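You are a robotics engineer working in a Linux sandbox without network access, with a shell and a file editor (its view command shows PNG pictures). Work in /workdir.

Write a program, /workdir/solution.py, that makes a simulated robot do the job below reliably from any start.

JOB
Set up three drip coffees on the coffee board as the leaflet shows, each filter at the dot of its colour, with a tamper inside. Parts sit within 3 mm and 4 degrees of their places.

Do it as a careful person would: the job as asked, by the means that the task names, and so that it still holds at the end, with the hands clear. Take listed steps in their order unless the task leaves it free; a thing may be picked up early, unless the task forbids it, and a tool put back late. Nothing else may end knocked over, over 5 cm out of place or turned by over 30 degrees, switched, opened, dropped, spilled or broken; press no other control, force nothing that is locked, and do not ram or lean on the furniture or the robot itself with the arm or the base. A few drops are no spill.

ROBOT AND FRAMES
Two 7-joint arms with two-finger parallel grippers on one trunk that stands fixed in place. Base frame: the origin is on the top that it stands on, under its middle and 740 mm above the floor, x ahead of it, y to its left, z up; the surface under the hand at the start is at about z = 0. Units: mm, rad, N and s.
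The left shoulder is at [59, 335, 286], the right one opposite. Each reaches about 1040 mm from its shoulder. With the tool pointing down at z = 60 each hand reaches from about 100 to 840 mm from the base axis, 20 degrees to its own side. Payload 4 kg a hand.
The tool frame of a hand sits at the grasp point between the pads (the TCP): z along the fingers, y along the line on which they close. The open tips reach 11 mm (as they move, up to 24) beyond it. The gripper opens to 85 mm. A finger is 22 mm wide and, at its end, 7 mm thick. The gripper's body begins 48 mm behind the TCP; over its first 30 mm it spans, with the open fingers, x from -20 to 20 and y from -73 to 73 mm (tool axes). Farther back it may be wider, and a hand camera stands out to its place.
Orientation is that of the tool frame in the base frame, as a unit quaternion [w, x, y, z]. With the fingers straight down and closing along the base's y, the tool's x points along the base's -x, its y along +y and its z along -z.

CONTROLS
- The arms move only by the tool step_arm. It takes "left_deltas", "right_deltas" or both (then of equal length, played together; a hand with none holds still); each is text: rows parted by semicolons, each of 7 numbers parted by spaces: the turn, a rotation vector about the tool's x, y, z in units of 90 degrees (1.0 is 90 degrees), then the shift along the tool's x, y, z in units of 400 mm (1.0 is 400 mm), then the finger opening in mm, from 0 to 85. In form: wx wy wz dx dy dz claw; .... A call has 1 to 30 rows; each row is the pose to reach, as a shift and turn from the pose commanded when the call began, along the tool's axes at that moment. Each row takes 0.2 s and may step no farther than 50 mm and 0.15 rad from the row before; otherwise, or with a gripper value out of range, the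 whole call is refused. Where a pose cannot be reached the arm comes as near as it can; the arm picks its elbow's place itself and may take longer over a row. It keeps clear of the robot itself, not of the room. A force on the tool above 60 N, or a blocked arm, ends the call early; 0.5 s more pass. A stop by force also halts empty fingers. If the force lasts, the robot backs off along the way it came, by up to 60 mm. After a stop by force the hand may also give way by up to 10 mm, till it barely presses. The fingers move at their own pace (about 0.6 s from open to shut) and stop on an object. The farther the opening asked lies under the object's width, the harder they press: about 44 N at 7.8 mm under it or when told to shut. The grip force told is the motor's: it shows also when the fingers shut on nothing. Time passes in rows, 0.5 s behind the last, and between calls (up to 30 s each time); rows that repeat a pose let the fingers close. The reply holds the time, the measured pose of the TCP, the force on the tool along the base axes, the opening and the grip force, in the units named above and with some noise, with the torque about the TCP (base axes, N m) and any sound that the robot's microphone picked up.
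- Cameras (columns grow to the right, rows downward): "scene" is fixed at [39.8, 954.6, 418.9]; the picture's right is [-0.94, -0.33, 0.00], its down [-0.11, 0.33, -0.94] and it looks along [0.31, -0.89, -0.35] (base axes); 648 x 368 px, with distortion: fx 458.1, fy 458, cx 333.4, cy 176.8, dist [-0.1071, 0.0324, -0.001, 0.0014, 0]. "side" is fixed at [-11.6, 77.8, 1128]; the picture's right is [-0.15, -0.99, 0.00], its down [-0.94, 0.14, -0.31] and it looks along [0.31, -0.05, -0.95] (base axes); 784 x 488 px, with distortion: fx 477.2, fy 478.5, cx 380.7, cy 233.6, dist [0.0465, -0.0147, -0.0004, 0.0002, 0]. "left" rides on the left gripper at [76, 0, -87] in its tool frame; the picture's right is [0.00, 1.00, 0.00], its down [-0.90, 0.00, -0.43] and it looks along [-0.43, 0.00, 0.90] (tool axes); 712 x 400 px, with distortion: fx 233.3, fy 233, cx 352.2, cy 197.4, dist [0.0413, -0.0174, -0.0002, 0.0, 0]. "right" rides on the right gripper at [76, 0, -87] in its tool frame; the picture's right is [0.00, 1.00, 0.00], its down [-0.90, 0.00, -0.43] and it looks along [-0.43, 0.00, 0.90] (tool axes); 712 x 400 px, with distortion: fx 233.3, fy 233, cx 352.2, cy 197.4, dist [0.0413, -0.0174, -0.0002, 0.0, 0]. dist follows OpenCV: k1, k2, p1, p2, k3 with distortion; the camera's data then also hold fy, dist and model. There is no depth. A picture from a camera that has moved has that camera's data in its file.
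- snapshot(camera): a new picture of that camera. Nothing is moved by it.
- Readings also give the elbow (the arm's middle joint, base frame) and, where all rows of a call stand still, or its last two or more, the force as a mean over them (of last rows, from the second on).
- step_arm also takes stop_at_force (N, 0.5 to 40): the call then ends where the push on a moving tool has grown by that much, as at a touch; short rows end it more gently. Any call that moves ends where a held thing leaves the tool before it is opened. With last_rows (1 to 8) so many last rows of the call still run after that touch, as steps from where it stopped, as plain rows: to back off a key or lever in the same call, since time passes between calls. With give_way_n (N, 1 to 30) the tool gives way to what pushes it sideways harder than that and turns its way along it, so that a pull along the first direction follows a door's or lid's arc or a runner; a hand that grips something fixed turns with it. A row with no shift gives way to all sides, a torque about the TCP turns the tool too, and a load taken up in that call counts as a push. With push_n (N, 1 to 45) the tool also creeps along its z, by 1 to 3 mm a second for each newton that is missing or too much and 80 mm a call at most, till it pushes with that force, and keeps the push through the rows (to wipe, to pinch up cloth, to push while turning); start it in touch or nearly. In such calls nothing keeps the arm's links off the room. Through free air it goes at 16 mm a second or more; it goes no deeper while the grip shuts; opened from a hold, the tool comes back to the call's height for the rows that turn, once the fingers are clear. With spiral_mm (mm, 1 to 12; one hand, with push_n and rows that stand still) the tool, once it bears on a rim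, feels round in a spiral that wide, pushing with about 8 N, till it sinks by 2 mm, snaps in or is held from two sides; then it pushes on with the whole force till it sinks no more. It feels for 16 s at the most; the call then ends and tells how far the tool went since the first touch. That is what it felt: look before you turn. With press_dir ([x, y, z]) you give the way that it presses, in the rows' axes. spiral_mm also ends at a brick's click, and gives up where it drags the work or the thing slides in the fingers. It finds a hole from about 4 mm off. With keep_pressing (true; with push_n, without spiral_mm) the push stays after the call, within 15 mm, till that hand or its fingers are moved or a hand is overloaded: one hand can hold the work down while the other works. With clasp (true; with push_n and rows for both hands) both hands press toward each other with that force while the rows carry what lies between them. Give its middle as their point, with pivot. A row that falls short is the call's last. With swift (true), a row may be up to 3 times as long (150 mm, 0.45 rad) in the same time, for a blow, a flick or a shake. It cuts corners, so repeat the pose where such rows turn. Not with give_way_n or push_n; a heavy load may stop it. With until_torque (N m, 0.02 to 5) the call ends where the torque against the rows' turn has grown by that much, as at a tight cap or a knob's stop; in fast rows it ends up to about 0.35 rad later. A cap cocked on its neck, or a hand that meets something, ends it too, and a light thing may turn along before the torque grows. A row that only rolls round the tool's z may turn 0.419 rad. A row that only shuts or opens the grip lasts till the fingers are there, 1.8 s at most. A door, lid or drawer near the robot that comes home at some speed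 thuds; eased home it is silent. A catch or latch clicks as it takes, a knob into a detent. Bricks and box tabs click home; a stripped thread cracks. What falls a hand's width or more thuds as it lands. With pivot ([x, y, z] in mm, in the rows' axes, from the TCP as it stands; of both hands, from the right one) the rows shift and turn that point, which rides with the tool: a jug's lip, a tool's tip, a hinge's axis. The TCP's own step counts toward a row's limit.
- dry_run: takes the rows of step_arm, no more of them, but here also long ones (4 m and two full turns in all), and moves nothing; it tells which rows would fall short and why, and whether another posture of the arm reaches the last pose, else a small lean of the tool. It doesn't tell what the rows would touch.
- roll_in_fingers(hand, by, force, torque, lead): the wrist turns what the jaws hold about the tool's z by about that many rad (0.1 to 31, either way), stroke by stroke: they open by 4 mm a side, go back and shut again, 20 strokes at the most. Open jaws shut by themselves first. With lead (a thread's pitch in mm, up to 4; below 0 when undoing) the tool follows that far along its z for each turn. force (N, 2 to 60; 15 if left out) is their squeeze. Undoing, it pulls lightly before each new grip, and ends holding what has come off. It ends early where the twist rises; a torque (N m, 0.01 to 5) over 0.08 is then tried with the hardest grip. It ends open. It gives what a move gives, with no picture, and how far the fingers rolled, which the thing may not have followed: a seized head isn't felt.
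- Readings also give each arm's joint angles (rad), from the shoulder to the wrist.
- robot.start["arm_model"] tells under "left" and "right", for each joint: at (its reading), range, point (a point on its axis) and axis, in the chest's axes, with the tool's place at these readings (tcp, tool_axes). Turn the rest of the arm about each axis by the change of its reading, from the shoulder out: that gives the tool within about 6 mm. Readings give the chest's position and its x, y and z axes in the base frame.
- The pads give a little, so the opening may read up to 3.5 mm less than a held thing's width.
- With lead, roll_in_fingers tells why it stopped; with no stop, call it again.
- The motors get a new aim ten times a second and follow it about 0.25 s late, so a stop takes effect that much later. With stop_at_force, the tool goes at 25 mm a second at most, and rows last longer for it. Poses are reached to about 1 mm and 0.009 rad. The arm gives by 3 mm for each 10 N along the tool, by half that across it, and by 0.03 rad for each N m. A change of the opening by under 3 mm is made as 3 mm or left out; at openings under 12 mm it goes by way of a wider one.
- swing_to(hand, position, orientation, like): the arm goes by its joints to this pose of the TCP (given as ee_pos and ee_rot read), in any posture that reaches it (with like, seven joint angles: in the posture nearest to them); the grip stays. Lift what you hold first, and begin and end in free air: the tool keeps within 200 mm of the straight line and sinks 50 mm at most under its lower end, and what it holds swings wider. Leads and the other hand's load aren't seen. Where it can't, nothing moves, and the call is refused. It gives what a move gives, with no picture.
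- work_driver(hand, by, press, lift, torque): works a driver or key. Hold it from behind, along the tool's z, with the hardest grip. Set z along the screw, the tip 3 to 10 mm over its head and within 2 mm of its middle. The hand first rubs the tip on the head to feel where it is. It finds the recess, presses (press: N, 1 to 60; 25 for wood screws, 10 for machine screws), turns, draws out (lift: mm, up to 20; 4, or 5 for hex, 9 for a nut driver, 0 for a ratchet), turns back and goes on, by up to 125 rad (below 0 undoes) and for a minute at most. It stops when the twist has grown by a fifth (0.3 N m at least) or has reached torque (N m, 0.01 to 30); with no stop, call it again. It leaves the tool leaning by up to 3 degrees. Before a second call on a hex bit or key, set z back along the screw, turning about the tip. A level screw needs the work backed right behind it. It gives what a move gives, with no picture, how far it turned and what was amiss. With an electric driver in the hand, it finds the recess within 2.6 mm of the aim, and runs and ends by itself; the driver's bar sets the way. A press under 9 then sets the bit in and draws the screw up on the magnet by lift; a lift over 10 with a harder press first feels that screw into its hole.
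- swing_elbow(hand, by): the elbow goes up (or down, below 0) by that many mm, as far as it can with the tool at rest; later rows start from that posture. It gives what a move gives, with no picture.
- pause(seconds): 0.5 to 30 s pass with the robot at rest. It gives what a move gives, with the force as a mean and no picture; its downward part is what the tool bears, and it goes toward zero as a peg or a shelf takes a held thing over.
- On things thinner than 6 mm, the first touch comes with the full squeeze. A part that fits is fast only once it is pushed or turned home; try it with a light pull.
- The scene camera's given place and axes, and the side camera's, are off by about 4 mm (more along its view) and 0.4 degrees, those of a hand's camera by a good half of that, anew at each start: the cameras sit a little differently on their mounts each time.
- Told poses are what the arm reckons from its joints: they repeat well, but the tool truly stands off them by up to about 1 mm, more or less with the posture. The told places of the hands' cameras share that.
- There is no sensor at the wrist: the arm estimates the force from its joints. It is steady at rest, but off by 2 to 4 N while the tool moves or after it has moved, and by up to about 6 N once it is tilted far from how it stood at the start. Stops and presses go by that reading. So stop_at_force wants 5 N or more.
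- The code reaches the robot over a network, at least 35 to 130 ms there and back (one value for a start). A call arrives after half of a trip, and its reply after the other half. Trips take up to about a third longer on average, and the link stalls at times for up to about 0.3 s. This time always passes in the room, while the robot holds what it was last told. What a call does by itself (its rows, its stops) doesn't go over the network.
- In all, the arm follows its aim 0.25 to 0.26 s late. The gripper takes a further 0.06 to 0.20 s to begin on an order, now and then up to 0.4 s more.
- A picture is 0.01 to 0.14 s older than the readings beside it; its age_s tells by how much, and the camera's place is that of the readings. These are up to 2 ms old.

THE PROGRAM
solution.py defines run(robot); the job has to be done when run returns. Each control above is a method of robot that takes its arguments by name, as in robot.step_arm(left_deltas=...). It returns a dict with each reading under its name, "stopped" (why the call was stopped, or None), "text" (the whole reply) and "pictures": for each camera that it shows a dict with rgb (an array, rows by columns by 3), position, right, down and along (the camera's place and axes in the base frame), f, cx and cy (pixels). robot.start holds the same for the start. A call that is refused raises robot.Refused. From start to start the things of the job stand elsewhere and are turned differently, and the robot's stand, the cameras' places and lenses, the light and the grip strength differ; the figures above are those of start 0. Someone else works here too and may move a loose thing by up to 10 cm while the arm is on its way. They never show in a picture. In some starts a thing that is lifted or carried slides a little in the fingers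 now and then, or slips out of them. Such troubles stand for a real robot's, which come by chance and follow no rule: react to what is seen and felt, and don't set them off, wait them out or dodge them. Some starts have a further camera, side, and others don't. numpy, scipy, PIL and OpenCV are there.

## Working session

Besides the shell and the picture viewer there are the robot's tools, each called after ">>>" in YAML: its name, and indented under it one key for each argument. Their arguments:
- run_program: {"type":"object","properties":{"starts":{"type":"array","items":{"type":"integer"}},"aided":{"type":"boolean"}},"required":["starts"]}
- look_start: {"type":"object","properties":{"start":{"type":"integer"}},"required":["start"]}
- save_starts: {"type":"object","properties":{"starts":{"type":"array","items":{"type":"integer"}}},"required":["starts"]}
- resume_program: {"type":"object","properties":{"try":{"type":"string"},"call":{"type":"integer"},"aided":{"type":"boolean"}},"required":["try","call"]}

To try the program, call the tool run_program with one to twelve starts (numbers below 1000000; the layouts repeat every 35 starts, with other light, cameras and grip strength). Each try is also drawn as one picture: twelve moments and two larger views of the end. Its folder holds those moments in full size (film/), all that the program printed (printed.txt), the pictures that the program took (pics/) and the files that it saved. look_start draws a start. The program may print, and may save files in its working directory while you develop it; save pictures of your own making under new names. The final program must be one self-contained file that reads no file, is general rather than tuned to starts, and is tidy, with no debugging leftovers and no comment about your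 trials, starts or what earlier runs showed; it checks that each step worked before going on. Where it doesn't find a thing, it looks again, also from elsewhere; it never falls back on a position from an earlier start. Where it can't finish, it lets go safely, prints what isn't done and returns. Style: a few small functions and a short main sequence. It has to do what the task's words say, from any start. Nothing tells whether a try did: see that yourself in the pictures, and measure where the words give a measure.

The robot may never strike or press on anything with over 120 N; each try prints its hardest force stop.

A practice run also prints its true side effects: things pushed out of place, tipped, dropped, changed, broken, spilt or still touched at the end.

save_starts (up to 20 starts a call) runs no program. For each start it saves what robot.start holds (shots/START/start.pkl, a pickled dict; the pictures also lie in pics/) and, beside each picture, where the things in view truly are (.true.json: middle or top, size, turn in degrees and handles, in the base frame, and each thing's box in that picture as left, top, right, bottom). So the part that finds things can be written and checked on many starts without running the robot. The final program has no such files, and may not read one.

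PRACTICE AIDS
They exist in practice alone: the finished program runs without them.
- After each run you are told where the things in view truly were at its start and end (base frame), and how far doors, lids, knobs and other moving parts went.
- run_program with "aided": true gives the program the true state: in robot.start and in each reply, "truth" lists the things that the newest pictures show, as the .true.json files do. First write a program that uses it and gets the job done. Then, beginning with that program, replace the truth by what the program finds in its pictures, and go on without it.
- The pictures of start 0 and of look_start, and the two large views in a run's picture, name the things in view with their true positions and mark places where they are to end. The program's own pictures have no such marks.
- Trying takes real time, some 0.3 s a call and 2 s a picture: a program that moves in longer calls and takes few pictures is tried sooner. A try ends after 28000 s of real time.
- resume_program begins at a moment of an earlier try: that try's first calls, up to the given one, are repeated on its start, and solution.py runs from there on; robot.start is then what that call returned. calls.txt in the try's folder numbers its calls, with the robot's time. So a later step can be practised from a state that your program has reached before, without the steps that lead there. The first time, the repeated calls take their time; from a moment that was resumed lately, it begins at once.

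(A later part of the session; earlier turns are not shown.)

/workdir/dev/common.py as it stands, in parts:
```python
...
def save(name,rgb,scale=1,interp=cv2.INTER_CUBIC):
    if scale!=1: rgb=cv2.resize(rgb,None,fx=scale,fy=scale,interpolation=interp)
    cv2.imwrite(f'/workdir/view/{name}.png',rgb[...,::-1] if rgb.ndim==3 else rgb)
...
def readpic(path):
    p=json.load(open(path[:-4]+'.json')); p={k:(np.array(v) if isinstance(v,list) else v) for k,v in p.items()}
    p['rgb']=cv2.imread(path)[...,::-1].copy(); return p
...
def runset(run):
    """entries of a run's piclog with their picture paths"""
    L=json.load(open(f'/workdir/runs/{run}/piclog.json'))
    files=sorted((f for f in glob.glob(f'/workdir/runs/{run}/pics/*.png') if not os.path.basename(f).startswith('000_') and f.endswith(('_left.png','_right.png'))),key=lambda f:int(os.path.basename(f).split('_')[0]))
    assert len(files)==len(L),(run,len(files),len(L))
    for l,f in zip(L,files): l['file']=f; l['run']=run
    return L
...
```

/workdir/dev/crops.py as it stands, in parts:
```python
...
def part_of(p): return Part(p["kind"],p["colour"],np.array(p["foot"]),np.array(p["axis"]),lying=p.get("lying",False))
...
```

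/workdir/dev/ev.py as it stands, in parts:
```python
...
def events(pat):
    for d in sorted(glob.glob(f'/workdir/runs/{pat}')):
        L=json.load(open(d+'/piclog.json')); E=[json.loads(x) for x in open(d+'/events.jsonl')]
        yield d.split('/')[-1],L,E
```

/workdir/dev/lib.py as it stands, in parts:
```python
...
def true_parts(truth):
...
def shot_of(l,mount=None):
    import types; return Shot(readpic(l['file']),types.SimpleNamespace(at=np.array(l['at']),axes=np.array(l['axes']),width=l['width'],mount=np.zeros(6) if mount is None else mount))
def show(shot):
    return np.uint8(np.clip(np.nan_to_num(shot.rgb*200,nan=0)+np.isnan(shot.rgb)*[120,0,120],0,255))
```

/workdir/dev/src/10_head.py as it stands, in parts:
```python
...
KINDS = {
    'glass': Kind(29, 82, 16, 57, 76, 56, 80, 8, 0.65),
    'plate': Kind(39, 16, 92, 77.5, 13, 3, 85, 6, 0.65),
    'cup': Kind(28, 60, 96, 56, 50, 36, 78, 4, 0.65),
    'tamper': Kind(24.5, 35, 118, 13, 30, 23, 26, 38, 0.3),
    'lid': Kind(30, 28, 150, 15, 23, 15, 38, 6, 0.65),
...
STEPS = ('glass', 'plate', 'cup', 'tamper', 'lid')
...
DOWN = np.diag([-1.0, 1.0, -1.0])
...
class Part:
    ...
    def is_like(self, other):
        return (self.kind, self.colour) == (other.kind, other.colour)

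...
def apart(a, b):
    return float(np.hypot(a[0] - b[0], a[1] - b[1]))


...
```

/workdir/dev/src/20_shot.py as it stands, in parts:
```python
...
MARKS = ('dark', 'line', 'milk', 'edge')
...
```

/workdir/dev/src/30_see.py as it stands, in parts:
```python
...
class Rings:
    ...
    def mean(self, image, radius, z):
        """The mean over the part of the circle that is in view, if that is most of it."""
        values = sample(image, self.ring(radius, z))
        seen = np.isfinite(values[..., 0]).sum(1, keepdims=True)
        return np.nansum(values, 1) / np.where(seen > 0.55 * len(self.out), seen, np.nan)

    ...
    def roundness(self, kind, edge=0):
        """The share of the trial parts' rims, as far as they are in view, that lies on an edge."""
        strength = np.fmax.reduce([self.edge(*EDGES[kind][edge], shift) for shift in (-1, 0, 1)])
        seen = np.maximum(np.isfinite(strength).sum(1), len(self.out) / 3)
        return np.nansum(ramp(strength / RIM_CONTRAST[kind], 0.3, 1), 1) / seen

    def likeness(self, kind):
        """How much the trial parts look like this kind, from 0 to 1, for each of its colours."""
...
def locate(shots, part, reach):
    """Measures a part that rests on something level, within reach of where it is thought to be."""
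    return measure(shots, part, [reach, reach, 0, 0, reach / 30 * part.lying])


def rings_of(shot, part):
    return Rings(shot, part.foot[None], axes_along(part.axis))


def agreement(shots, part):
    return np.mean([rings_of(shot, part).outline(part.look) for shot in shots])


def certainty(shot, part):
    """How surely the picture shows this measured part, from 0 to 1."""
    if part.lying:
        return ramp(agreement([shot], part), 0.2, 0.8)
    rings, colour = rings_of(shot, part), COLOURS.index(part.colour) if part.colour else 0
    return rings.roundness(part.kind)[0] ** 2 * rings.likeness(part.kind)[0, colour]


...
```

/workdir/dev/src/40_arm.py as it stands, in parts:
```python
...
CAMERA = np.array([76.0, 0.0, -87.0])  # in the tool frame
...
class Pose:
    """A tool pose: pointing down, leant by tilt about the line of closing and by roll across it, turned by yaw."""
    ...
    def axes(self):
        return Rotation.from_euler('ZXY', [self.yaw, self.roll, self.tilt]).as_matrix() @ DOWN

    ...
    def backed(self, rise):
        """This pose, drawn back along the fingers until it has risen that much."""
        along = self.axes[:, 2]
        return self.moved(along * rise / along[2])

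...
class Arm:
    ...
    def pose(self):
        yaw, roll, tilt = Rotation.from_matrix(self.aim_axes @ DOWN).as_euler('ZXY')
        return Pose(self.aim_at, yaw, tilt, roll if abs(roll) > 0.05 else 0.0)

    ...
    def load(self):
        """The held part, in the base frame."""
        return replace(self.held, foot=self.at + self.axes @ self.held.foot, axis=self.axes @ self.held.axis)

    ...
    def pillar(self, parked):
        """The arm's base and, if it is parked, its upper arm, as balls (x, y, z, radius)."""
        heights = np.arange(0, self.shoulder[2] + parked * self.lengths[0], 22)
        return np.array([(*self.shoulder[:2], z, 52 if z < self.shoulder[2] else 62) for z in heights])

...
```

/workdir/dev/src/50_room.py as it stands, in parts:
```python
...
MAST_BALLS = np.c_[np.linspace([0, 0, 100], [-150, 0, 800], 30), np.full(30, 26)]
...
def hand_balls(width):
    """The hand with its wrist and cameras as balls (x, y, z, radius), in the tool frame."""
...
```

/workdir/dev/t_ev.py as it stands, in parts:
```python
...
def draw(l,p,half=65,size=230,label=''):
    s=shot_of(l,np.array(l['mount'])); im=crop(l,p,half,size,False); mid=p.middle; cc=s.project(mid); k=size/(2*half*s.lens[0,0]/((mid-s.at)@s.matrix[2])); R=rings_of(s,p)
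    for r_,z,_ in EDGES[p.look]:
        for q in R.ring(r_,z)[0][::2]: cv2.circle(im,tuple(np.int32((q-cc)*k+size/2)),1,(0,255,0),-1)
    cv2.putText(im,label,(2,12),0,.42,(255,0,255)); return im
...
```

View /workdir/runs/029_start31/film.png

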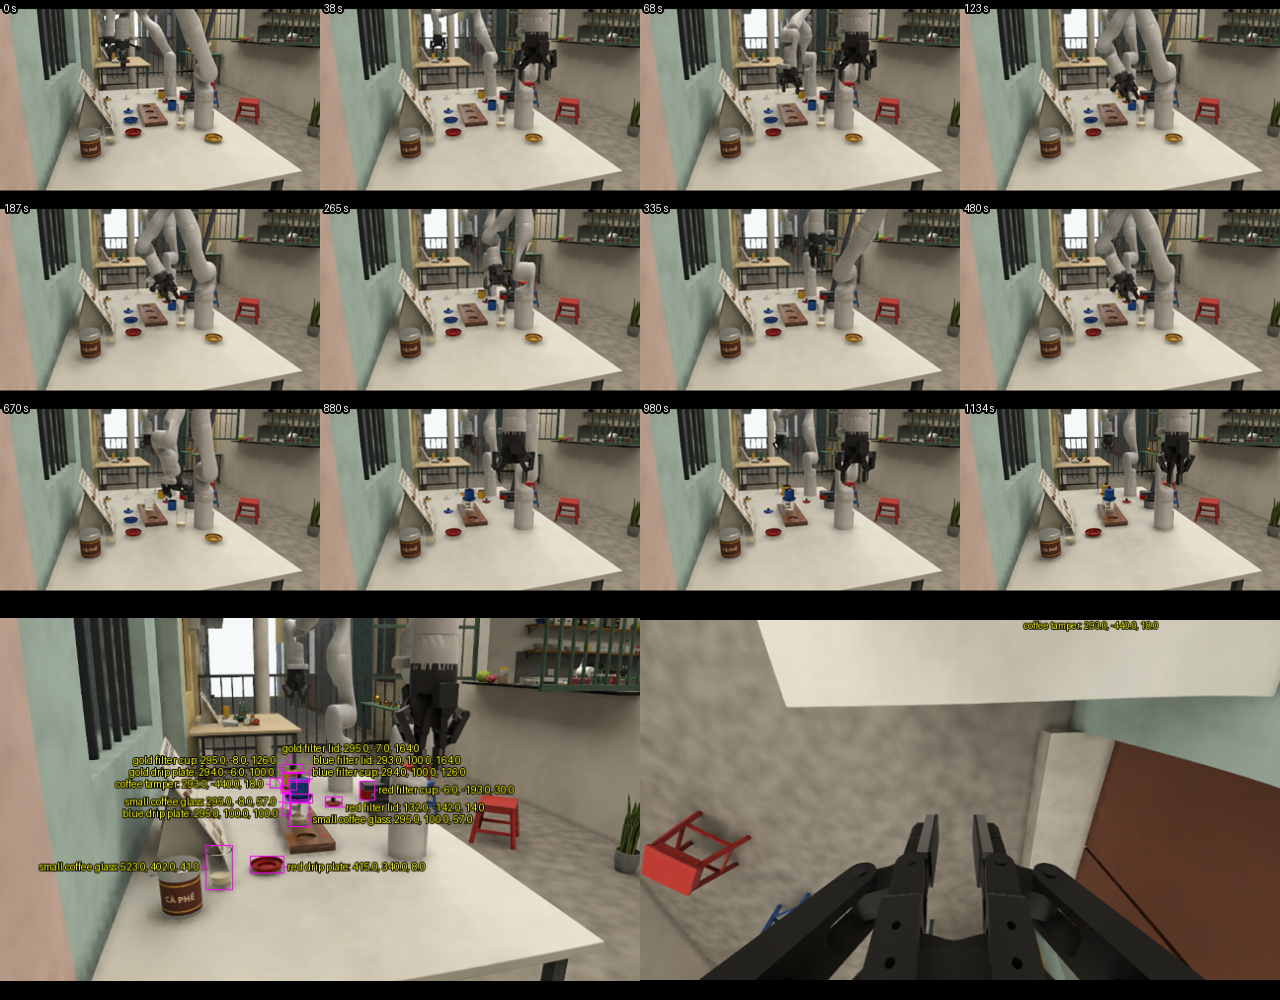

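```bash
cd /workdir/dev; cat ev.py; cat crops.py; cat common.py; cat t_ev.py
```

```text
import json,glob,numpy as np
from collections import defaultdict
H={'glass':82,'plate':16,'cup':60,'tamper':35,'lid':28}
def true_of(l,p):
    ts=[t for t in l['truth'] or [] if p['kind'] in t['name'] and (p['colour'] or '') in t['name']]
    mid=np.array(p['foot'])+np.array(p['axis'])*H[p['kind']]/2
    if not ts: return None,None
    t=min(ts,key=lambda t:np.linalg.norm(mid-t['centre'])); return mid-t['centre'],t
def Rz(a): return np.array([[np.cos(a),-np.sin(a),0],[np.sin(a),np.cos(a),0],[0,0,1]])
def events(pat):
    for d in sorted(glob.glob(f'/workdir/runs/{pat}')):
        L=json.load(open(d+'/piclog.json')); E=[json.loads(x) for x in open(d+'/events.jsonl')]
        yield d.split('/')[-1],L,E
from lib import *
from ev import events
def part_of(p): return Part(p["kind"],p["colour"],np.array(p["foot"]),np.array(p["axis"]),lying=p.get("lying",False))
def crop(l,part,half=45,size=300,draw=True,raw=True):
    s=shot_of(l,np.array(l['mount']))
    pic=readpic(l['file'])
    K=s.lens; size_=pic['rgb'].shape[1::-1]
    px,_=cv2.initUndistortRectifyMap(K,np.array(pic['dist']),None,K,size_,cv2.CV_32FC2)
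    im=cv2.remap(pic['rgb'],px,None,cv2.INTER_CUBIC) if raw else show(s)
    mid=(part.foot+part.top)/2; c=s.project(mid); h=half*K[0,0]/((mid-s.at)@s.matrix[2]); k=size/(2*h)
    M=np.array([[k,0,size/2-k*c[0]],[0,k,size/2-k*c[1]]]); out=cv2.warpAffine(im,M,(size,size),flags=cv2.INTER_CUBIC)
    if draw:
        for r,z,f in EDGES[part.kind]:
            for p in s.project(part.foot+circle(r,z,24)@axes_along(part.axis).T):
                q=M@np.r_[p,1]; cv2.circle(out,(int(round(q[0])),int(round(q[1]))),1,(0,255,0),-1)
    return out
import pickle, json, glob, os, numpy as np, cv2
def load(s): return pickle.load(open(f'/workdir/shots/{s}/start.pkl','rb'))
def truth(s):
    out={}
    for f in glob.glob(f'/workdir/shots/{s}/pics/*.true.json'):
        for t in json.load(open(f))['things']:
            out[(t['name'],tuple(t['centre']))]=t
    return list(out.values())
def save(name,rgb,scale=1,interp=cv2.INTER_CUBIC):
    if scale!=1: rgb=cv2.resize(rgb,None,fx=scale,fy=scale,interpolation=interp)
    cv2.imwrite(f'/workdir/view/{name}.png',rgb[...,::-1] if rgb.ndim==3 else rgb)
def grid(ims,cols):
    h=max(i.shape[0] for i in ims); w=max(i.shape[1] for i in ims)
    rows=(len(ims)+cols-1)//cols
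    g=np.zeros((rows*h,cols*w,3),np.uint8)
    for k,i in enumerate(ims):
        if i.ndim==2: i=np.dstack([i]*3)
        g[(k//cols)*h:(k//cols)*h+i.shape[0],(k%cols)*w:(k%cols)*w+i.shape[1]]=i
    return g
from scipy.spatial.transform import Rotation as Rot
def qmat(q): return Rot.from_quat([q[1], q[2], q[3], q[0]]).as_matrix()
def readpic(path):
    p=json.load(open(path[:-4]+'.json')); p={k:(np.array(v) if isinstance(v,list) else v) for k,v in p.items()}
    p['rgb']=cv2.imread(path)[...,::-1].copy(); return p
def proj(p,X):
    R=np.array([p['right'],p['down'],p['along']]); c=(X-p['position'])@R.T
    x,y=c[...,0]/c[...,2],c[...,1]/c[...,2]; k1,k2,p1,p2,k3=p['dist']; r2=x*x+y*y; g=1+k1*r2+k2*r2*r2+k3*r2**3
    return np.stack([p['f']*(x*g+2*p1*x*y+p2*(r2+2*x*x))+p['cx'],p['fy']*(y*g+p1*(r2+2*y*y)+2*p2*x*y)+p['cy']],-1)
def rect(p,x0,x1,y0,y1,z,s):
    X,Y=np.meshgrid(np.arange(x1,x0,-s),np.arange(y1,y0,-s),indexing='ij')
    uv=proj(p,np.dstack([X,Y,np.full(X.shape,z)])).astype(np.float32)
    return cv2.remap(p['rgb'],uv[...,0],uv[...,1],cv2.INTER_CUBIC)
def ray(p,uv):
    K=np.array([[p['f'],0,p['cx']],[0,p['fy'],p['cy']],[0,0,1]])
    n=cv2.undistortPointsIter(np.array(uv,float).reshape(-1,1,2),K,np.array(p['dist'],float),None,None,(3,30,1e-9)).reshape(-1,2)
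    d=np.c_[n,np.ones(len(n))]@np.array([p['right'],p['down'],p['along']]); return d/np.linalg.norm(d,axis=1,keepdims=True)
def tri(obs):
    A=np.zeros((3,3));b=np.zeros(3)
    for p,uv in obs:
        d=ray(p,uv)[0];M=np.eye(3)-np.outer(d,d);A+=M;b+=M@p['position']
    return np.linalg.solve(A,b)
def runset(run):
    """entries of a run's piclog with their picture paths"""
    L=json.load(open(f'/workdir/runs/{run}/piclog.json'))
    files=sorted((f for f in glob.glob(f'/workdir/runs/{run}/pics/*.png') if not os.path.basename(f).startswith('000_') and f.endswith(('_left.png','_right.png'))),key=lambda f:int(os.path.basename(f).split('_')[0]))
    assert len(files)==len(L),(run,len(files),len(L))
    for l,f in zip(L,files): l['file']=f; l['run']=run
    return L
RUNS=['007_start1','008_start2','008_start4','008_start6','008_start13','008_start14']
"""t_ev.py RUN 'python filter on tag,p,i' [max]: crops of the fits that a run made"""
from crops import *
import sys
def draw(l,p,half=65,size=230,label=''):
    s=shot_of(l,np.array(l['mount'])); im=crop(l,p,half,size,False); mid=p.middle; cc=s.project(mid); k=size/(2*half*s.lens[0,0]/((mid-s.at)@s.matrix[2])); R=rings_of(s,p)
    for r_,z,_ in EDGES[p.look]:
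        for q in R.ring(r_,z)[0][::2]: cv2.circle(im,tuple(np.int32((q-cc)*k+size/2)),1,(0,255,0),-1)
    cv2.putText(im,label,(2,12),0,.42,(255,0,255)); return im
def fits(run):
    L=runset(run)
    for e in map(json.loads,open(f'/workdir/runs/{run}/events.jsonl')):
        if e[0] in('vs','held'):
            tag,p=(e[2],e[3]) if e[0]=='vs' else (L[e[1]]['tag'],e[3])
            q=part_of(p); q.score=p['score']; yield e[1],tag,q,L[e[1]],e[4]
if __name__=='__main__':
    ims=[]
    for run in sys.argv[1].split():
        for i,tag,p,l,arm in fits(run):
            if eval(sys.argv[2]) and len(ims)<int(sys.argv[3]): ims.append(draw(l,p,label=f"{i} {tag} {p.score:.2f} t{arm['tilt']:.2f}"))
    save('c',grid(ims,6))
```

```bash
cd /workdir/dev; export OMP_NUM_THREADS=1 OPENBLAS_NUM_THREADS=1; cat > t_cert.py <<'E'
from t_ev import *
L=runset('029_start31')
far=[l for l in L if l['tag']=='far'][:2]
ims=[]
for l in far[:1]:
    s=shot_of(l,np.array(l['mount'])); p=part_of(l['info']); q=locate([s],p,4); R=rings_of(s,q)
    print(certainty(s,q),agreement([s],q),R.roundness('glass'),R.likeness('glass'),[ (n,R.mean(s.marks,r,z)[0,MARKS.index(n)]) for n,r,z in (('line',27.75,81),('line',20,81),('dark',18,81),('milk',15,25))])
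    ims+=[show(s),draw(l,q,size=400)]
save('c',np.hstack(ims))
E
python3 t_cert.py
```

```text
0.4815278595876635 0.71211475 [0.81775538] [[0.7200698]] [('line', np.float64(0.8099611600240072)), ('line', np.float64(0.03162481884161631)), ('dark', np.float64(0.16389822959899902)), ('milk', np.float64(1.0))]
```

View /workdir/view/c.png

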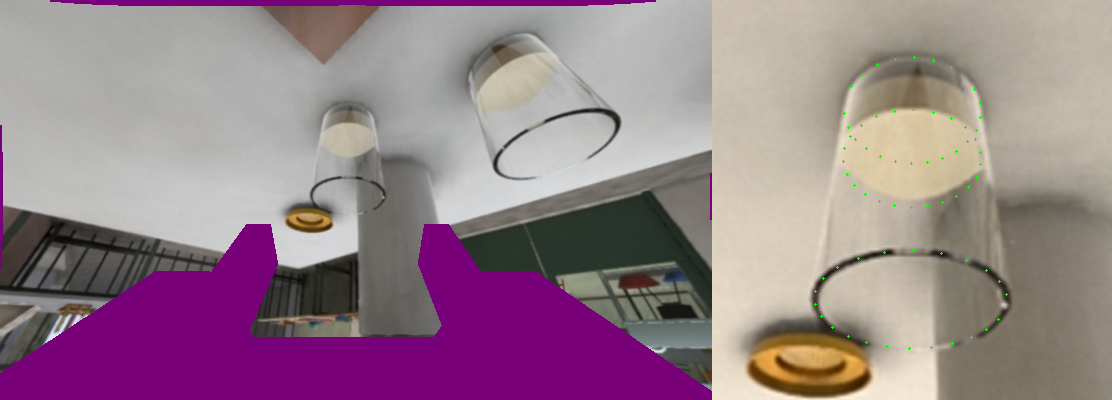

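```bash
cd /workdir/dev; export OMP_NUM_THREADS=1 OPENBLAS_NUM_THREADS=1; sed -i "s/l\['tag'\]=='far'/l['tag']=='near'/" t_cert.py; python3 t_cert.py
```

```text
0.22653405846139787 0.6206467 [0.69613179] [[0.46746659]] [('line', np.float64(0.6923569838205973)), ('line', np.float64(0.2050592303276062)), ('dark', np.float64(0.301303764184316)), ('milk', np.float64(1.0))]
```

View /workdir/view/c.png

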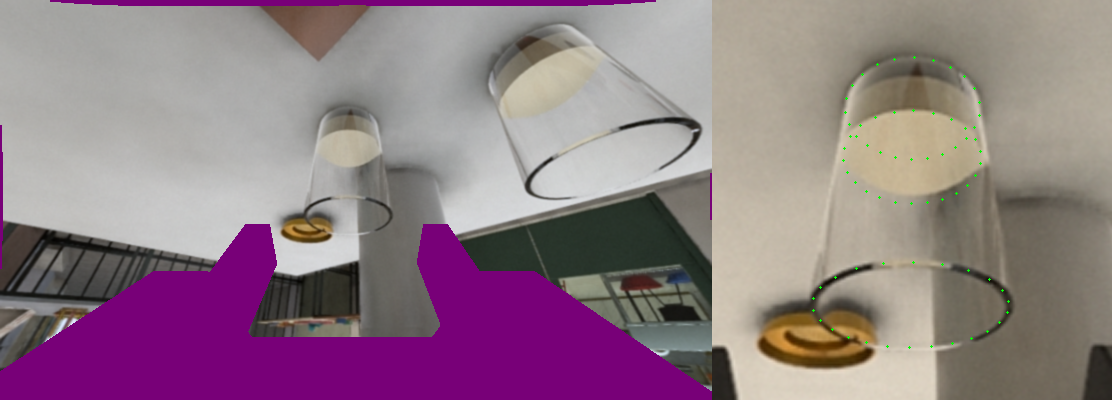

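```bash
cd /workdir/dev; export OMP_NUM_THREADS=1; ls /workdir/runs/028_start31/pics | grep png | awk -F_ '$1>315 && $1<400' | tr '\n' ' '; ls /workdir/runs/028_start31/pics | tail -4; python3 - <<'E'
from lib import *
fs=sorted(glob.glob('/workdir/runs/028_start31/pics/*.png'),key=lambda f:int(os.path.basename(f).split('_')[0]))
for f in fs[-62:-22]:
    p=readpic(f); R=np.array([p['right'],p['down'],p['along']]).T
    C=np.array([[0,1,0],[-0.9,0,-0.43],[-0.43,0,0.9]]).T; A=R@np.linalg.inv(C); at=p['position']-A@CAMERA
    print(os.path.basename(f),at.round(0),Rotation.from_matrix(A@DOWN).as_euler('ZXY').round(2))
E
```

```text
319_right.png 321_right.png 323_right.png 328_right.png 331_right.png 333_right.png 340_right.png 342_right.png 345_right.png 349_right.png 352_right.png 354_right.png 361_right.png 368_left.png 370_left.png 381_left.png 390_left.png 392_left.png 534_right.json
534_right.png
541_right.json
541_right.png
283_right.png [174. 121.  97.] [-1.93  0.   -0.42]
287_right.png [164.  95.  36.] [-1.93 -0.01 -0.41]
291_right.png [ 424. -134.  208.] [-1.06 -0.    1.12]
293_right.png [ 424. -137.   52.] [-1.06 -0.    1.13]
300_right.png [ 420. -129.  199.] [-0.02  0.    0.  ]
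302_right.png [ 420. -131.   96.] [-0.02  0.    0.  ]
307_right.png [ 420. -130.   56.] [-0.02  0.    0.  ]
310_right.png [331. 140. 230.] [0.81 0.   0.01]
312_right.png [292. 100. 170.] [0.81 0.   0.  ]
319_right.png [320. 100. 206.] [-0.  0.  0.]
321_right.png [ 173. -156.  198.] [-1.88  0.   -0.59]
323_right.png [ 150. -224.   96.] [-1.88 -0.   -0.59]
328_right.png [ 143. -248.   58.] [-1.87 -0.   -0.59]
331_right.png [271. -10. 231.] [ 0.16 -0.   -0.59]
333_right.png [287.  -8. 172.] [ 0.16  0.   -0.59]
340_right.png [320.  -6. 206.] [ 0.    0.01 -0.  ]
342_right.png [ 400. -295.  199.] [-0.42 -0.    0.  ]
345_right.png [ 397. -291.   71.] [-0.42 -0.    0.  ]
349_right.png [ 398. -293.   47.] [-0.42 -0.    0.  ]
352_right.png [341. 244. 224.] [ 0.64  0.   -0.01]
354_right.png [294. 208. 218.] [0.64 0.   0.01]
361_right.png [355. 208. 202.] [ 0. -0.  0.]
368_left.png [ 179. -373.  200.] [0.92 0.   0.21]
370_left.png [ 166. -396.   76.] [0.92 0.   0.21]
381_left.png [ 181. -373.  199.] [ 0.92 -0.    0.21]
390_left.png [ 182. -374.  197.] [0.92 0.   0.2 ]
392_left.png [ 166. -396.   71.] [ 0.92 -0.    0.21]
403_left.png [ 181. -375.  200.] [0.92 0.   0.21]
405_left.png [ 165. -397.   72.] [0.91 0.   0.21]
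413_left.png [ 180. -377.  200.] [ 0.92 -0.    0.21]
422_left.png [ 181. -375.  198.] [ 0.92 -0.    0.21]
424_left.png [ 165. -396.   71.] [0.92 0.   0.21]
433_left.png [ 181. -374.  199.] [ 0.92 -0.    0.21]
435_left.png [ 165. -397.   71.] [ 0.92 -0.    0.21]
439_left.png [ 163. -401.   50.] [0.92 0.01 0.22]
442_left.png [368.  81. 225.] [-0.25  0.    0.22]
444_left.png [301.  99. 220.] [-0.26  0.    0.22]
451_left.png [355. 100. 204.] [-0. -0.  0.]
456_right.png [ 293. -441.  199.] [-0.96 -0.   -0.  ]
458_right.png [ 291. -439.   71.] [-0.96 -0.    0.  ]
```

```bash
cd /workdir/dev; export OMP_NUM_THREADS=1; cat > t_self.py <<'E'
from lib import *
from ev import events
import types
st=load(0); rob=types.SimpleNamespace(start=st)
arms={h:Arm(rob,h) for h in('left','right')}
def info(arm,pose,width):
    other=arms['left' if arm.hand=='right' else 'right']
    sh=hand_balls(width); pts=pose.at+sh[:,:3]@pose.axes.T
    def g(b): 
        d=cdist(pts,b[:,:3])-b[:,3]-sh[:,3:]; i=np.unravel_index(d.argmin(),d.shape); return round(d.min()),sh[i[0],:3].round().astype(int).tolist(),int(b[i[1],2])
    mirror=np.diag([1,arm.side,1]); axes=mirror@pose.axes@mirror
    x,y,z=mirror@(pose.at-arm.shoulder)-arm.lengths[2]*axes[:,2]; o=np.array([0,-2*abs(arm.shoulder[1])])
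    passing=np.clip(o[1]*y/(x*x+y*y),0,1)*np.array([x,y])
    return round(apart(passing,o)),g(other.pillar(True)),g(arm.pillar(False)),g(MAST_BALLS), round(np.linalg.norm([x,y,z]))
if __name__=='__main__':
    print(arms['left'].lengths,arms['left'].shoulder)
    for z in (200,71,47): print(info(arms['left'],Pose(np.array([160.,-403,47]),.92,.21).backed(z-47),26))
    out=[]
    for run,L,E in events('0[12]*'):
        for e in E:
            if e[0]=='vs' and e[2]=='grip':
                a=e[4]; 
                if 'yaw' not in a: continue
                yaw,roll,tilt=Rotation.from_matrix(np.array(a['axes'])@DOWN).as_euler('ZXY')
                out.append((info(arms[a['hand']],Pose(np.array(a['at']),yaw,tilt,roll),KINDS[e[3]['kind']].opening),run,e[3]['kind']))
    print(len(out))
    for k in range(4):
        print('--',k)
        for o in sorted(out,key=lambda o:o[0][k] if k==0 else o[0][k][0])[:8]: print(o)
E
python3 t_self.py
```

```text
[420.78076239 314.38271263 309.5006462 ] [ 60.1 330.1 285.8]
(155, (8, [0, 53, -78], 286), (598, [0, 53, -78], 264), (334, [0, 53, -78], 244), 709)
(135, (5, [0, 53, -78], 154), (606, [0, 0, -295], 264), (336, [0, 53, -78], 124), 698)
(132, (4, [0, 53, -78], 132), (606, [0, 0, -330], 264), (337, [0, 53, -78], 100), 699)Traceback (most recent call last):
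  File "/workdir/dev/t_self.py", line 19, in <module>
    for run,L,E in events('0[12]*'):
                   ~~~~~~^^^^^^^^^^
  File "/workdir/dev/ev.py", line 12, in events
    L=json.load(open(d+'/piclog.json')); E=[json.loads(x) for x in open(d+'/events.jsonl')]
                                                                   ~~~~^^^^^^^^^^^^^^^^^^^
FileNotFoundError: [Errno 2] No such file or directory: '/workdir/runs/010_start13/events.jsonl'
```

```bash
cd /workdir/dev; export OMP_NUM_THREADS=1; sed -i "s#        L=json.load(open(d+'/piclog.json'))#        if not os.path.exists(d+'/events.jsonl'): continue\n        L=json.load(open(d+'/piclog.json'))#; s/^import json,glob,numpy/import os,json,glob,numpy/" ev.py; python3 t_self.py; grep -h ODD /workdir/runs/0[12]*/printed.txt | grep -v "left the tool" | cut -c1-330 | tail -14
```

```text
[420.78076239 314.38271263 309.5006462 ] [ 60.1 330.1 285.8]
(155, (8, [0, 53, -78], 286), (598, [0, 53, -78], 264), (334, [0, 53, -78], 244), 709)
(135, (5, [0, 53, -78], 154), (606, [0, 0, -295], 264), (336, [0, 53, -78], 124), 698)
(132, (4, [0, 53, -78], 132), (606, [0, 0, -330], 264), (337, [0, 53, -78], 100), 699)
791
-- 0
((123, (18, [0, 0, -330], 352), (413, [62, 28, -157], 176), (130, [0, 57, -57], 100), 542), '022_start21', 'plate')
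((132, (8, [0, 53, -78], 132), (617, [0, 0, -330], 264), (345, [0, 53, -78], 100), 709), '025_start17', 'tamper')
((133, (28, [0, 0, -330], 374), (382, [86, 0, -100], 132), (105, [86, 0, -100], 124), 544), '025_start12', 'lid')
((133, (28, [0, 0, -330], 374), (381, [86, 0, -100], 132), (104, [86, 0, -100], 124), 543), '025_start47', 'lid')
((134, (5, [0, 53, -78], 132), (604, [0, 0, -330], 264), (335, [0, 53, -78], 100), 697), '029_start31', 'tamper')
((138, (28, [0, 54, -33], 110), (389, [86, 0, -100], 176), (125, [86, 0, -100], 148), 557), '011_start11', 'glass')
((138, (27, [0, 54, -33], 110), (389, [86, 0, -100], 176), (125, [86, 0, -100], 148), 557), '025_start11', 'glass')
((138, (27, [0, 54, -33], 110), (389, [86, 0, -100], 176), (126, [86, 0, -100], 148), 557), '025_start46', 'glass')
-- 1
((134, (5, [0, 53, -78], 132), (604, [0, 0, -330], 264), (335, [0, 53, -78], 100), 697), '029_start31', 'tamper')
((132, (8, [0, 53, -78], 132), (617, [0, 0, -330], 264), (345, [0, 53, -78], 100), 709), '025_start17', 'tamper')
((139, (16, [0, 53, -78], 132), (617, [0, 0, -330], 264), (349, [0, 53, -78], 100), 709), '027_start37', 'tamper')
((143, (17, [0, 53, -78], 132), (612, [0, 0, -330], 264), (345, [0, 53, -78], 100), 705), '025_start24', 'tamper')
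((123, (18, [0, 0, -330], 352), (413, [62, 28, -157], 176), (130, [0, 57, -57], 100), 542), '022_start21', 'plate')
((170, (19, [0, -53, -32], 88), (390, [86, 0, -100], 132), (122, [86, 0, -100], 124), 509), '025_start24', 'cup')
((143, (19, [0, 53, -78], 132), (614, [0, 0, -330], 264), (347, [0, 53, -78], 100), 706), '027_start40', 'tamper')
((169, (20, [0, -53, -32], 88), (383, [86, 0, -100], 132), (108, [86, 0, -100], 124), 503), '027_start48', 'cup')
-- 2
((567, (459, [0, 0, -330], 352), (31, [-5, 46, 6], 66), (244, [0, 56, -56], 100), 280), '029_start31', 'glass')
((653, (560, [0, 56, -56], 132), (32, [-5, 46, 6], 66), (293, [0, 54, -33], 100), 281), '027_start41', 'glass')
((498, (385, [0, 0, -330], 286), (33, [-5, 48, 4], 22), (211, [62, 28, -157], 100), 277), '011_start16', 'plate')
((615, (512, [0, 0, -330], 308), (35, [-5, -25, 16], 22), (257, [0, -53, -78], 100), 281), '025_start10', 'lid')
((616, (512, [0, -53, -78], 110), (35, [-5, -25, 16], 22), (257, [0, -53, -78], 100), 281), '025_start45', 'lid')
((434, (320, [0, 0, -330], 330), (37, [-5, -45, 7], 66), (149, [62, -28, -157], 124), 283), '029_start31', 'cup')
((627, (525, [0, 0, -330], 286), (38, [-5, 48, 4], 22), (293, [0, 57, -57], 100), 281), '027_start38', 'plate')
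((651, (555, [0, 56, -35], 44), (39, [-5, 48, 4], 22), (294, [0, 56, -35], 100), 282), '026_start2', 'plate')
-- 3
((360, (222, [0, 53, -78], 110), (214, [0, -53, -78], 110), (19, [86, 0, -100], 148), 348), '011_start17', 'lid')
((364, (224, [0, -53, -78], 110), (212, [0, 53, -78], 110), (20, [86, 0, -100], 148), 346), '025_start17', 'lid')
((401, (244, [86, 0, -100], 154), (149, [-42, 0, -100], 154), (23, [86, 0, -100], 148), 274), '027_start35', 'cup')
((277, (167, [0, -53, -32], 88), (245, [86, 0, -100], 154), (24, [86, 0, -100], 148), 400), '025_start24', 'cup')
((263, (148, [-42, 0, -100], 154), (243, [86, 0, -100], 154), (25, [62, -28, -157], 196), 409), '011_start0', 'cup')
((384, (225, [0, 53, -78], 110), (208, [0, -53, -78], 110), (25, [86, 0, -100], 148), 357), '026_start2', 'lid')
((252, (129, [0, -53, -78], 110), (295, [0, 53, -78], 110), (28, [86, 0, -100], 124), 421), '027_start39', 'lid')
((343, (198, [0, -53, -78], 110), (237, [0, 53, -78], 110), (30, [86, 0, -100], 148), 401), '027_start48', 'lid')
  t168.6 ODD move left [272.9 419.1 134.6] yaw 0.58 tilt 0.00 err [-0.4 0.4 -0.2] w 85.1 F [-0.2, -2.0, 1.1] q [-0.59 0.13 -0.20 2.41 0.04 0.60 2.92] None ['heard: thud']
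  t202.2 ODD move right [295.9 122.0 135.8] yaw 0.59 tilt 0.00 err [-0.0 1.1 -0.5] w 85.1 F [0.2, -1.9, 0.8] q [0.72 0.74 -0.65 1.51 0.49 1.05 2.25] None ['heard: thud']
  t241.0 ODD move right [267.2 -576.2 165.1] yaw -1.16 tilt 0.00 err [-0.7 -0.1 -0.5] w 84.9 F [0.1, 1.4, 1.1] q [-1.05 0.24 -0.20 2.11 0.06 0.79 2.79] None ['heard: thud']
  t259.8 ODD move right [620.2 -538.3 165.5] yaw -0.79 tilt -0.00 err [-0.4 -0.2 0.6] w 85.1 F [0.4, -0.4, 0.8] q [-0.49 0.82 -0.29 1.10 0.23 1.25 2.57] None ['heard: thud']
  t330.6 ODD move right [335.5 -277.8 158.9] yaw -1.31 tilt -0.41 err [0.4 0.3 -0.1] w 85.1 F [-0.5, -0.7, 0.9] q [0.36 0.28 -0.30 2.22 0.59 0.92 0.74] None ['heard: thud']
  t375.7 ODD move right [491.5 -324.3 157.9] yaw -0.57 tilt -0.00 err [0.4 0.6 -0.2] w 85.1 F [-0.5, -0.1, 0.8] q [-0.41 0.55 -0.64 1.77 0.40 0.96 2.18] None ['heard: thud']
  t998.1 ODD move left [162.2 -399.6 48.8] yaw 0.92 tilt 0.21 err [2.0 2.4 14.1] w 25.6 F [-1.2, -0.1, -0.8] q [1.27 1.20 -0.33 0.66 0.15 1.17 0.81] None ["left hand out of reach, approached as far as the arm can: row 1 (row 1: the arm would meet the robot's body; short by 14"]
  t1000.6 ODD move left [181.5 -374.2 199.0] yaw 0.92 tilt 0.21 err [-14.6 -18.1 -16.1] w 25.6 F [-0.7, -0.5, 0.7] q [1.29 1.10 -0.32 0.47 0.14 1.44 0.79] None ['left hand out of reach, approached as far as the arm can: row 3 (row 3: the arm would meet the other arm; short by 16.0 ']
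  t1001.5 ODD move left [565.2 382.0 273.7] yaw 1.22 tilt 0.08 err [-398.0 -774.2 -90.9] w 25.6 F [-0.6, -0.2, 1.1] q [1.29 1.10 -0.32 0.47 0.14 1.45 0.79] None ['left hand out of reach, approached as far as the arm can: row 1 (row 1: the arm would meet the other arm; short by 16.0 ']
  t1002.3 ODD move left [167.2 -392.2 320.0] yaw 0.92 tilt 0.21 err [0.0 0.0 -137.2] w 25.6 F [-0.5, -0.2, 1.0] q [1.29 1.10 -0.32 0.47 0.14 1.45 0.79] None ['left hand out of reach, approached as far as the arm can: row 1 (row 1: the arm would meet the other arm; short by 34.0 ']
  t1025.0 ODD move left [163.9 -396.9 63.0] yaw 0.92 tilt 0.21 err [0.2 0.7 5.2] w 25.6 F [-0.5, 0.5, -0.8] q [1.27 1.19 -0.34 0.66 0.17 1.18 0.79] None ["left hand out of reach, approached as far as the arm can: row 1 (row 1: the arm would meet the robot's body; short by 5."]
  t1026.0 ODD move left [181.4 -373.9 199.0] yaw 0.92 tilt 0.21 err [-16.5 -22.3 -127.0] w 25.6 F [-1.4, 0.6, 1.4] q [1.26 1.19 -0.34 0.66 0.17 1.18 0.79] None ["left hand out of reach, approached as far as the arm can: row 1 (row 1: the arm would meet the robot's body; short by 29"]
  t1027.0 ODD move left [591.6 299.7 265.9] yaw 1.19 tilt 0.09 err [-426.6 -696.0 -189.7] w 25.6 F [0.4, 0.5, -1.5] q [1.27 1.18 -0.34 0.65 0.17 1.19 0.79] None ["left hand out of reach, approached as far as the arm can: row 1 (row 1: the arm would meet the robot's body; short by 28"]
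  t1027.7 ODD move left [165.0 -396.3 320.0] yaw 0.93 tilt 0.21 err [0.1 0.0 -242.2] w 25.6 F [-0.4, 0.5, -0.5] q [1.27 1.18 -0.34 0.65 0.17 1.19 0.79] None ["left hand out of reach, approached as far as the arm can: row 1 (row 1: the arm would meet the robot's body; short by 33"]
```

```bash
cd /workdir/dev; export OMP_NUM_THREADS=1 OPENBLAS_NUM_THREADS=1; cat > t_pres.py <<'E'
from t_ev import *
import pickle
from multiprocessing import Pool
def work(run):
    rng=np.random.default_rng(1); out=[]
    for i,l in enumerate(runset(run)):
        if l['tag'] not in('far','near') or l['info']['lying']: continue
        s=shot_of(l,np.array(l['mount'])); p=part_of(l['info']); T=[t for t in true_parts(l['truth']) if t.is_like(p)]
        tilt=Rotation.from_matrix(np.array(l['axes'])@DOWN).as_euler('ZXY')[2]
        for k in range(3):
            a=rng.uniform(0,7); d=(0,rng.uniform(8,25),rng.uniform(25,90))[k]
            q=locate([s],replace(p,foot=p.foot+d*np.array([np.cos(a),np.sin(a),0])),4)
            err=min([apart(t.foot,q.foot) for t in T]+[999])
            out.append((run,i,l['tag'],p.kind,tilt,k,err,certainty(s,q),agreement([s],q),q.score))
    return out
if __name__=='__main__':
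    runs=sorted(os.path.basename(d) for d in glob.glob('/workdir/runs/02[579]_*'))
    with Pool(2) as P: R=sum(P.map(work,runs),[])
    pickle.dump(R,open('pres.pkl','wb'))
    for kind in STEPS:
        pr=np.array([r[7:] for r in R if r[3]==kind and r[6]<4 and r[5]==0]); ab=np.array([r[7:] for r in R if r[3]==kind and r[6]>8]); 
        print(kind,len(pr),len(ab))
        for j,n in enumerate(('cert','agree','score')): print('  ',n,'present',np.percentile(pr[:,j],[0,1,5,25,50]).round(2),'absent',np.percentile(ab[:,j],[50,90,99,100]).round(2))
E
time python3 t_pres.py
```

```text
glass 173 288
   cert present [0.2  0.21 0.22 0.59 0.93] absent [0.   0.   0.01 0.02]
   agree present [0.57 0.59 0.62 0.97 1.23] absent [0.04 0.23 0.29 0.33]
   score present [0.65 0.67 0.69 0.85 1.  ] absent [0.16 0.37 0.45 0.69]
plate 151 255
   cert present [0.65 0.68 0.88 0.99 1.  ] absent [0.   0.02 0.3  0.44]
   agree present [0.42 0.52 0.61 0.74 0.8 ] absent [0.07 0.19 0.37 0.43]
   score present [0.87 0.92 0.97 1.   1.  ] absent [0.26 0.45 0.77 0.91]
cup 147 236
   cert present [0.55 0.58 0.74 0.88 0.9 ] absent [0.   0.   0.02 0.03]
   agree present [0.73 0.75 0.83 0.95 1.  ] absent [0.02 0.11 0.25 0.33]
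   score present [1. 1. 1. 1. 1.] absent [0.18 0.37 0.57 0.65]
tamper 148 251
   cert present [0.57 0.6  0.65 0.79 0.85] absent [0.02 0.33 0.66 0.88]
   agree present [0.17 0.19 0.21 0.27 0.39] absent [0.   0.12 0.17 0.23]
   score present [0.93 0.93 0.95 0.99 1.  ] absent [0.4  0.84 0.91 0.96]
lid 144 216
   cert present [0.53 0.68 0.99 1.   1.  ] absent [0.   0.   0.   0.07]
   agree present [0.45 0.48 0.52 0.59 0.71] absent [0.04 0.14 0.18 0.19]
   score present [0.91 0.95 1.   1.   1.  ] absent [0.2  0.37 0.5  0.73]
real	1m8.899s
user	2m13.713s
sys	0m1.061s
```

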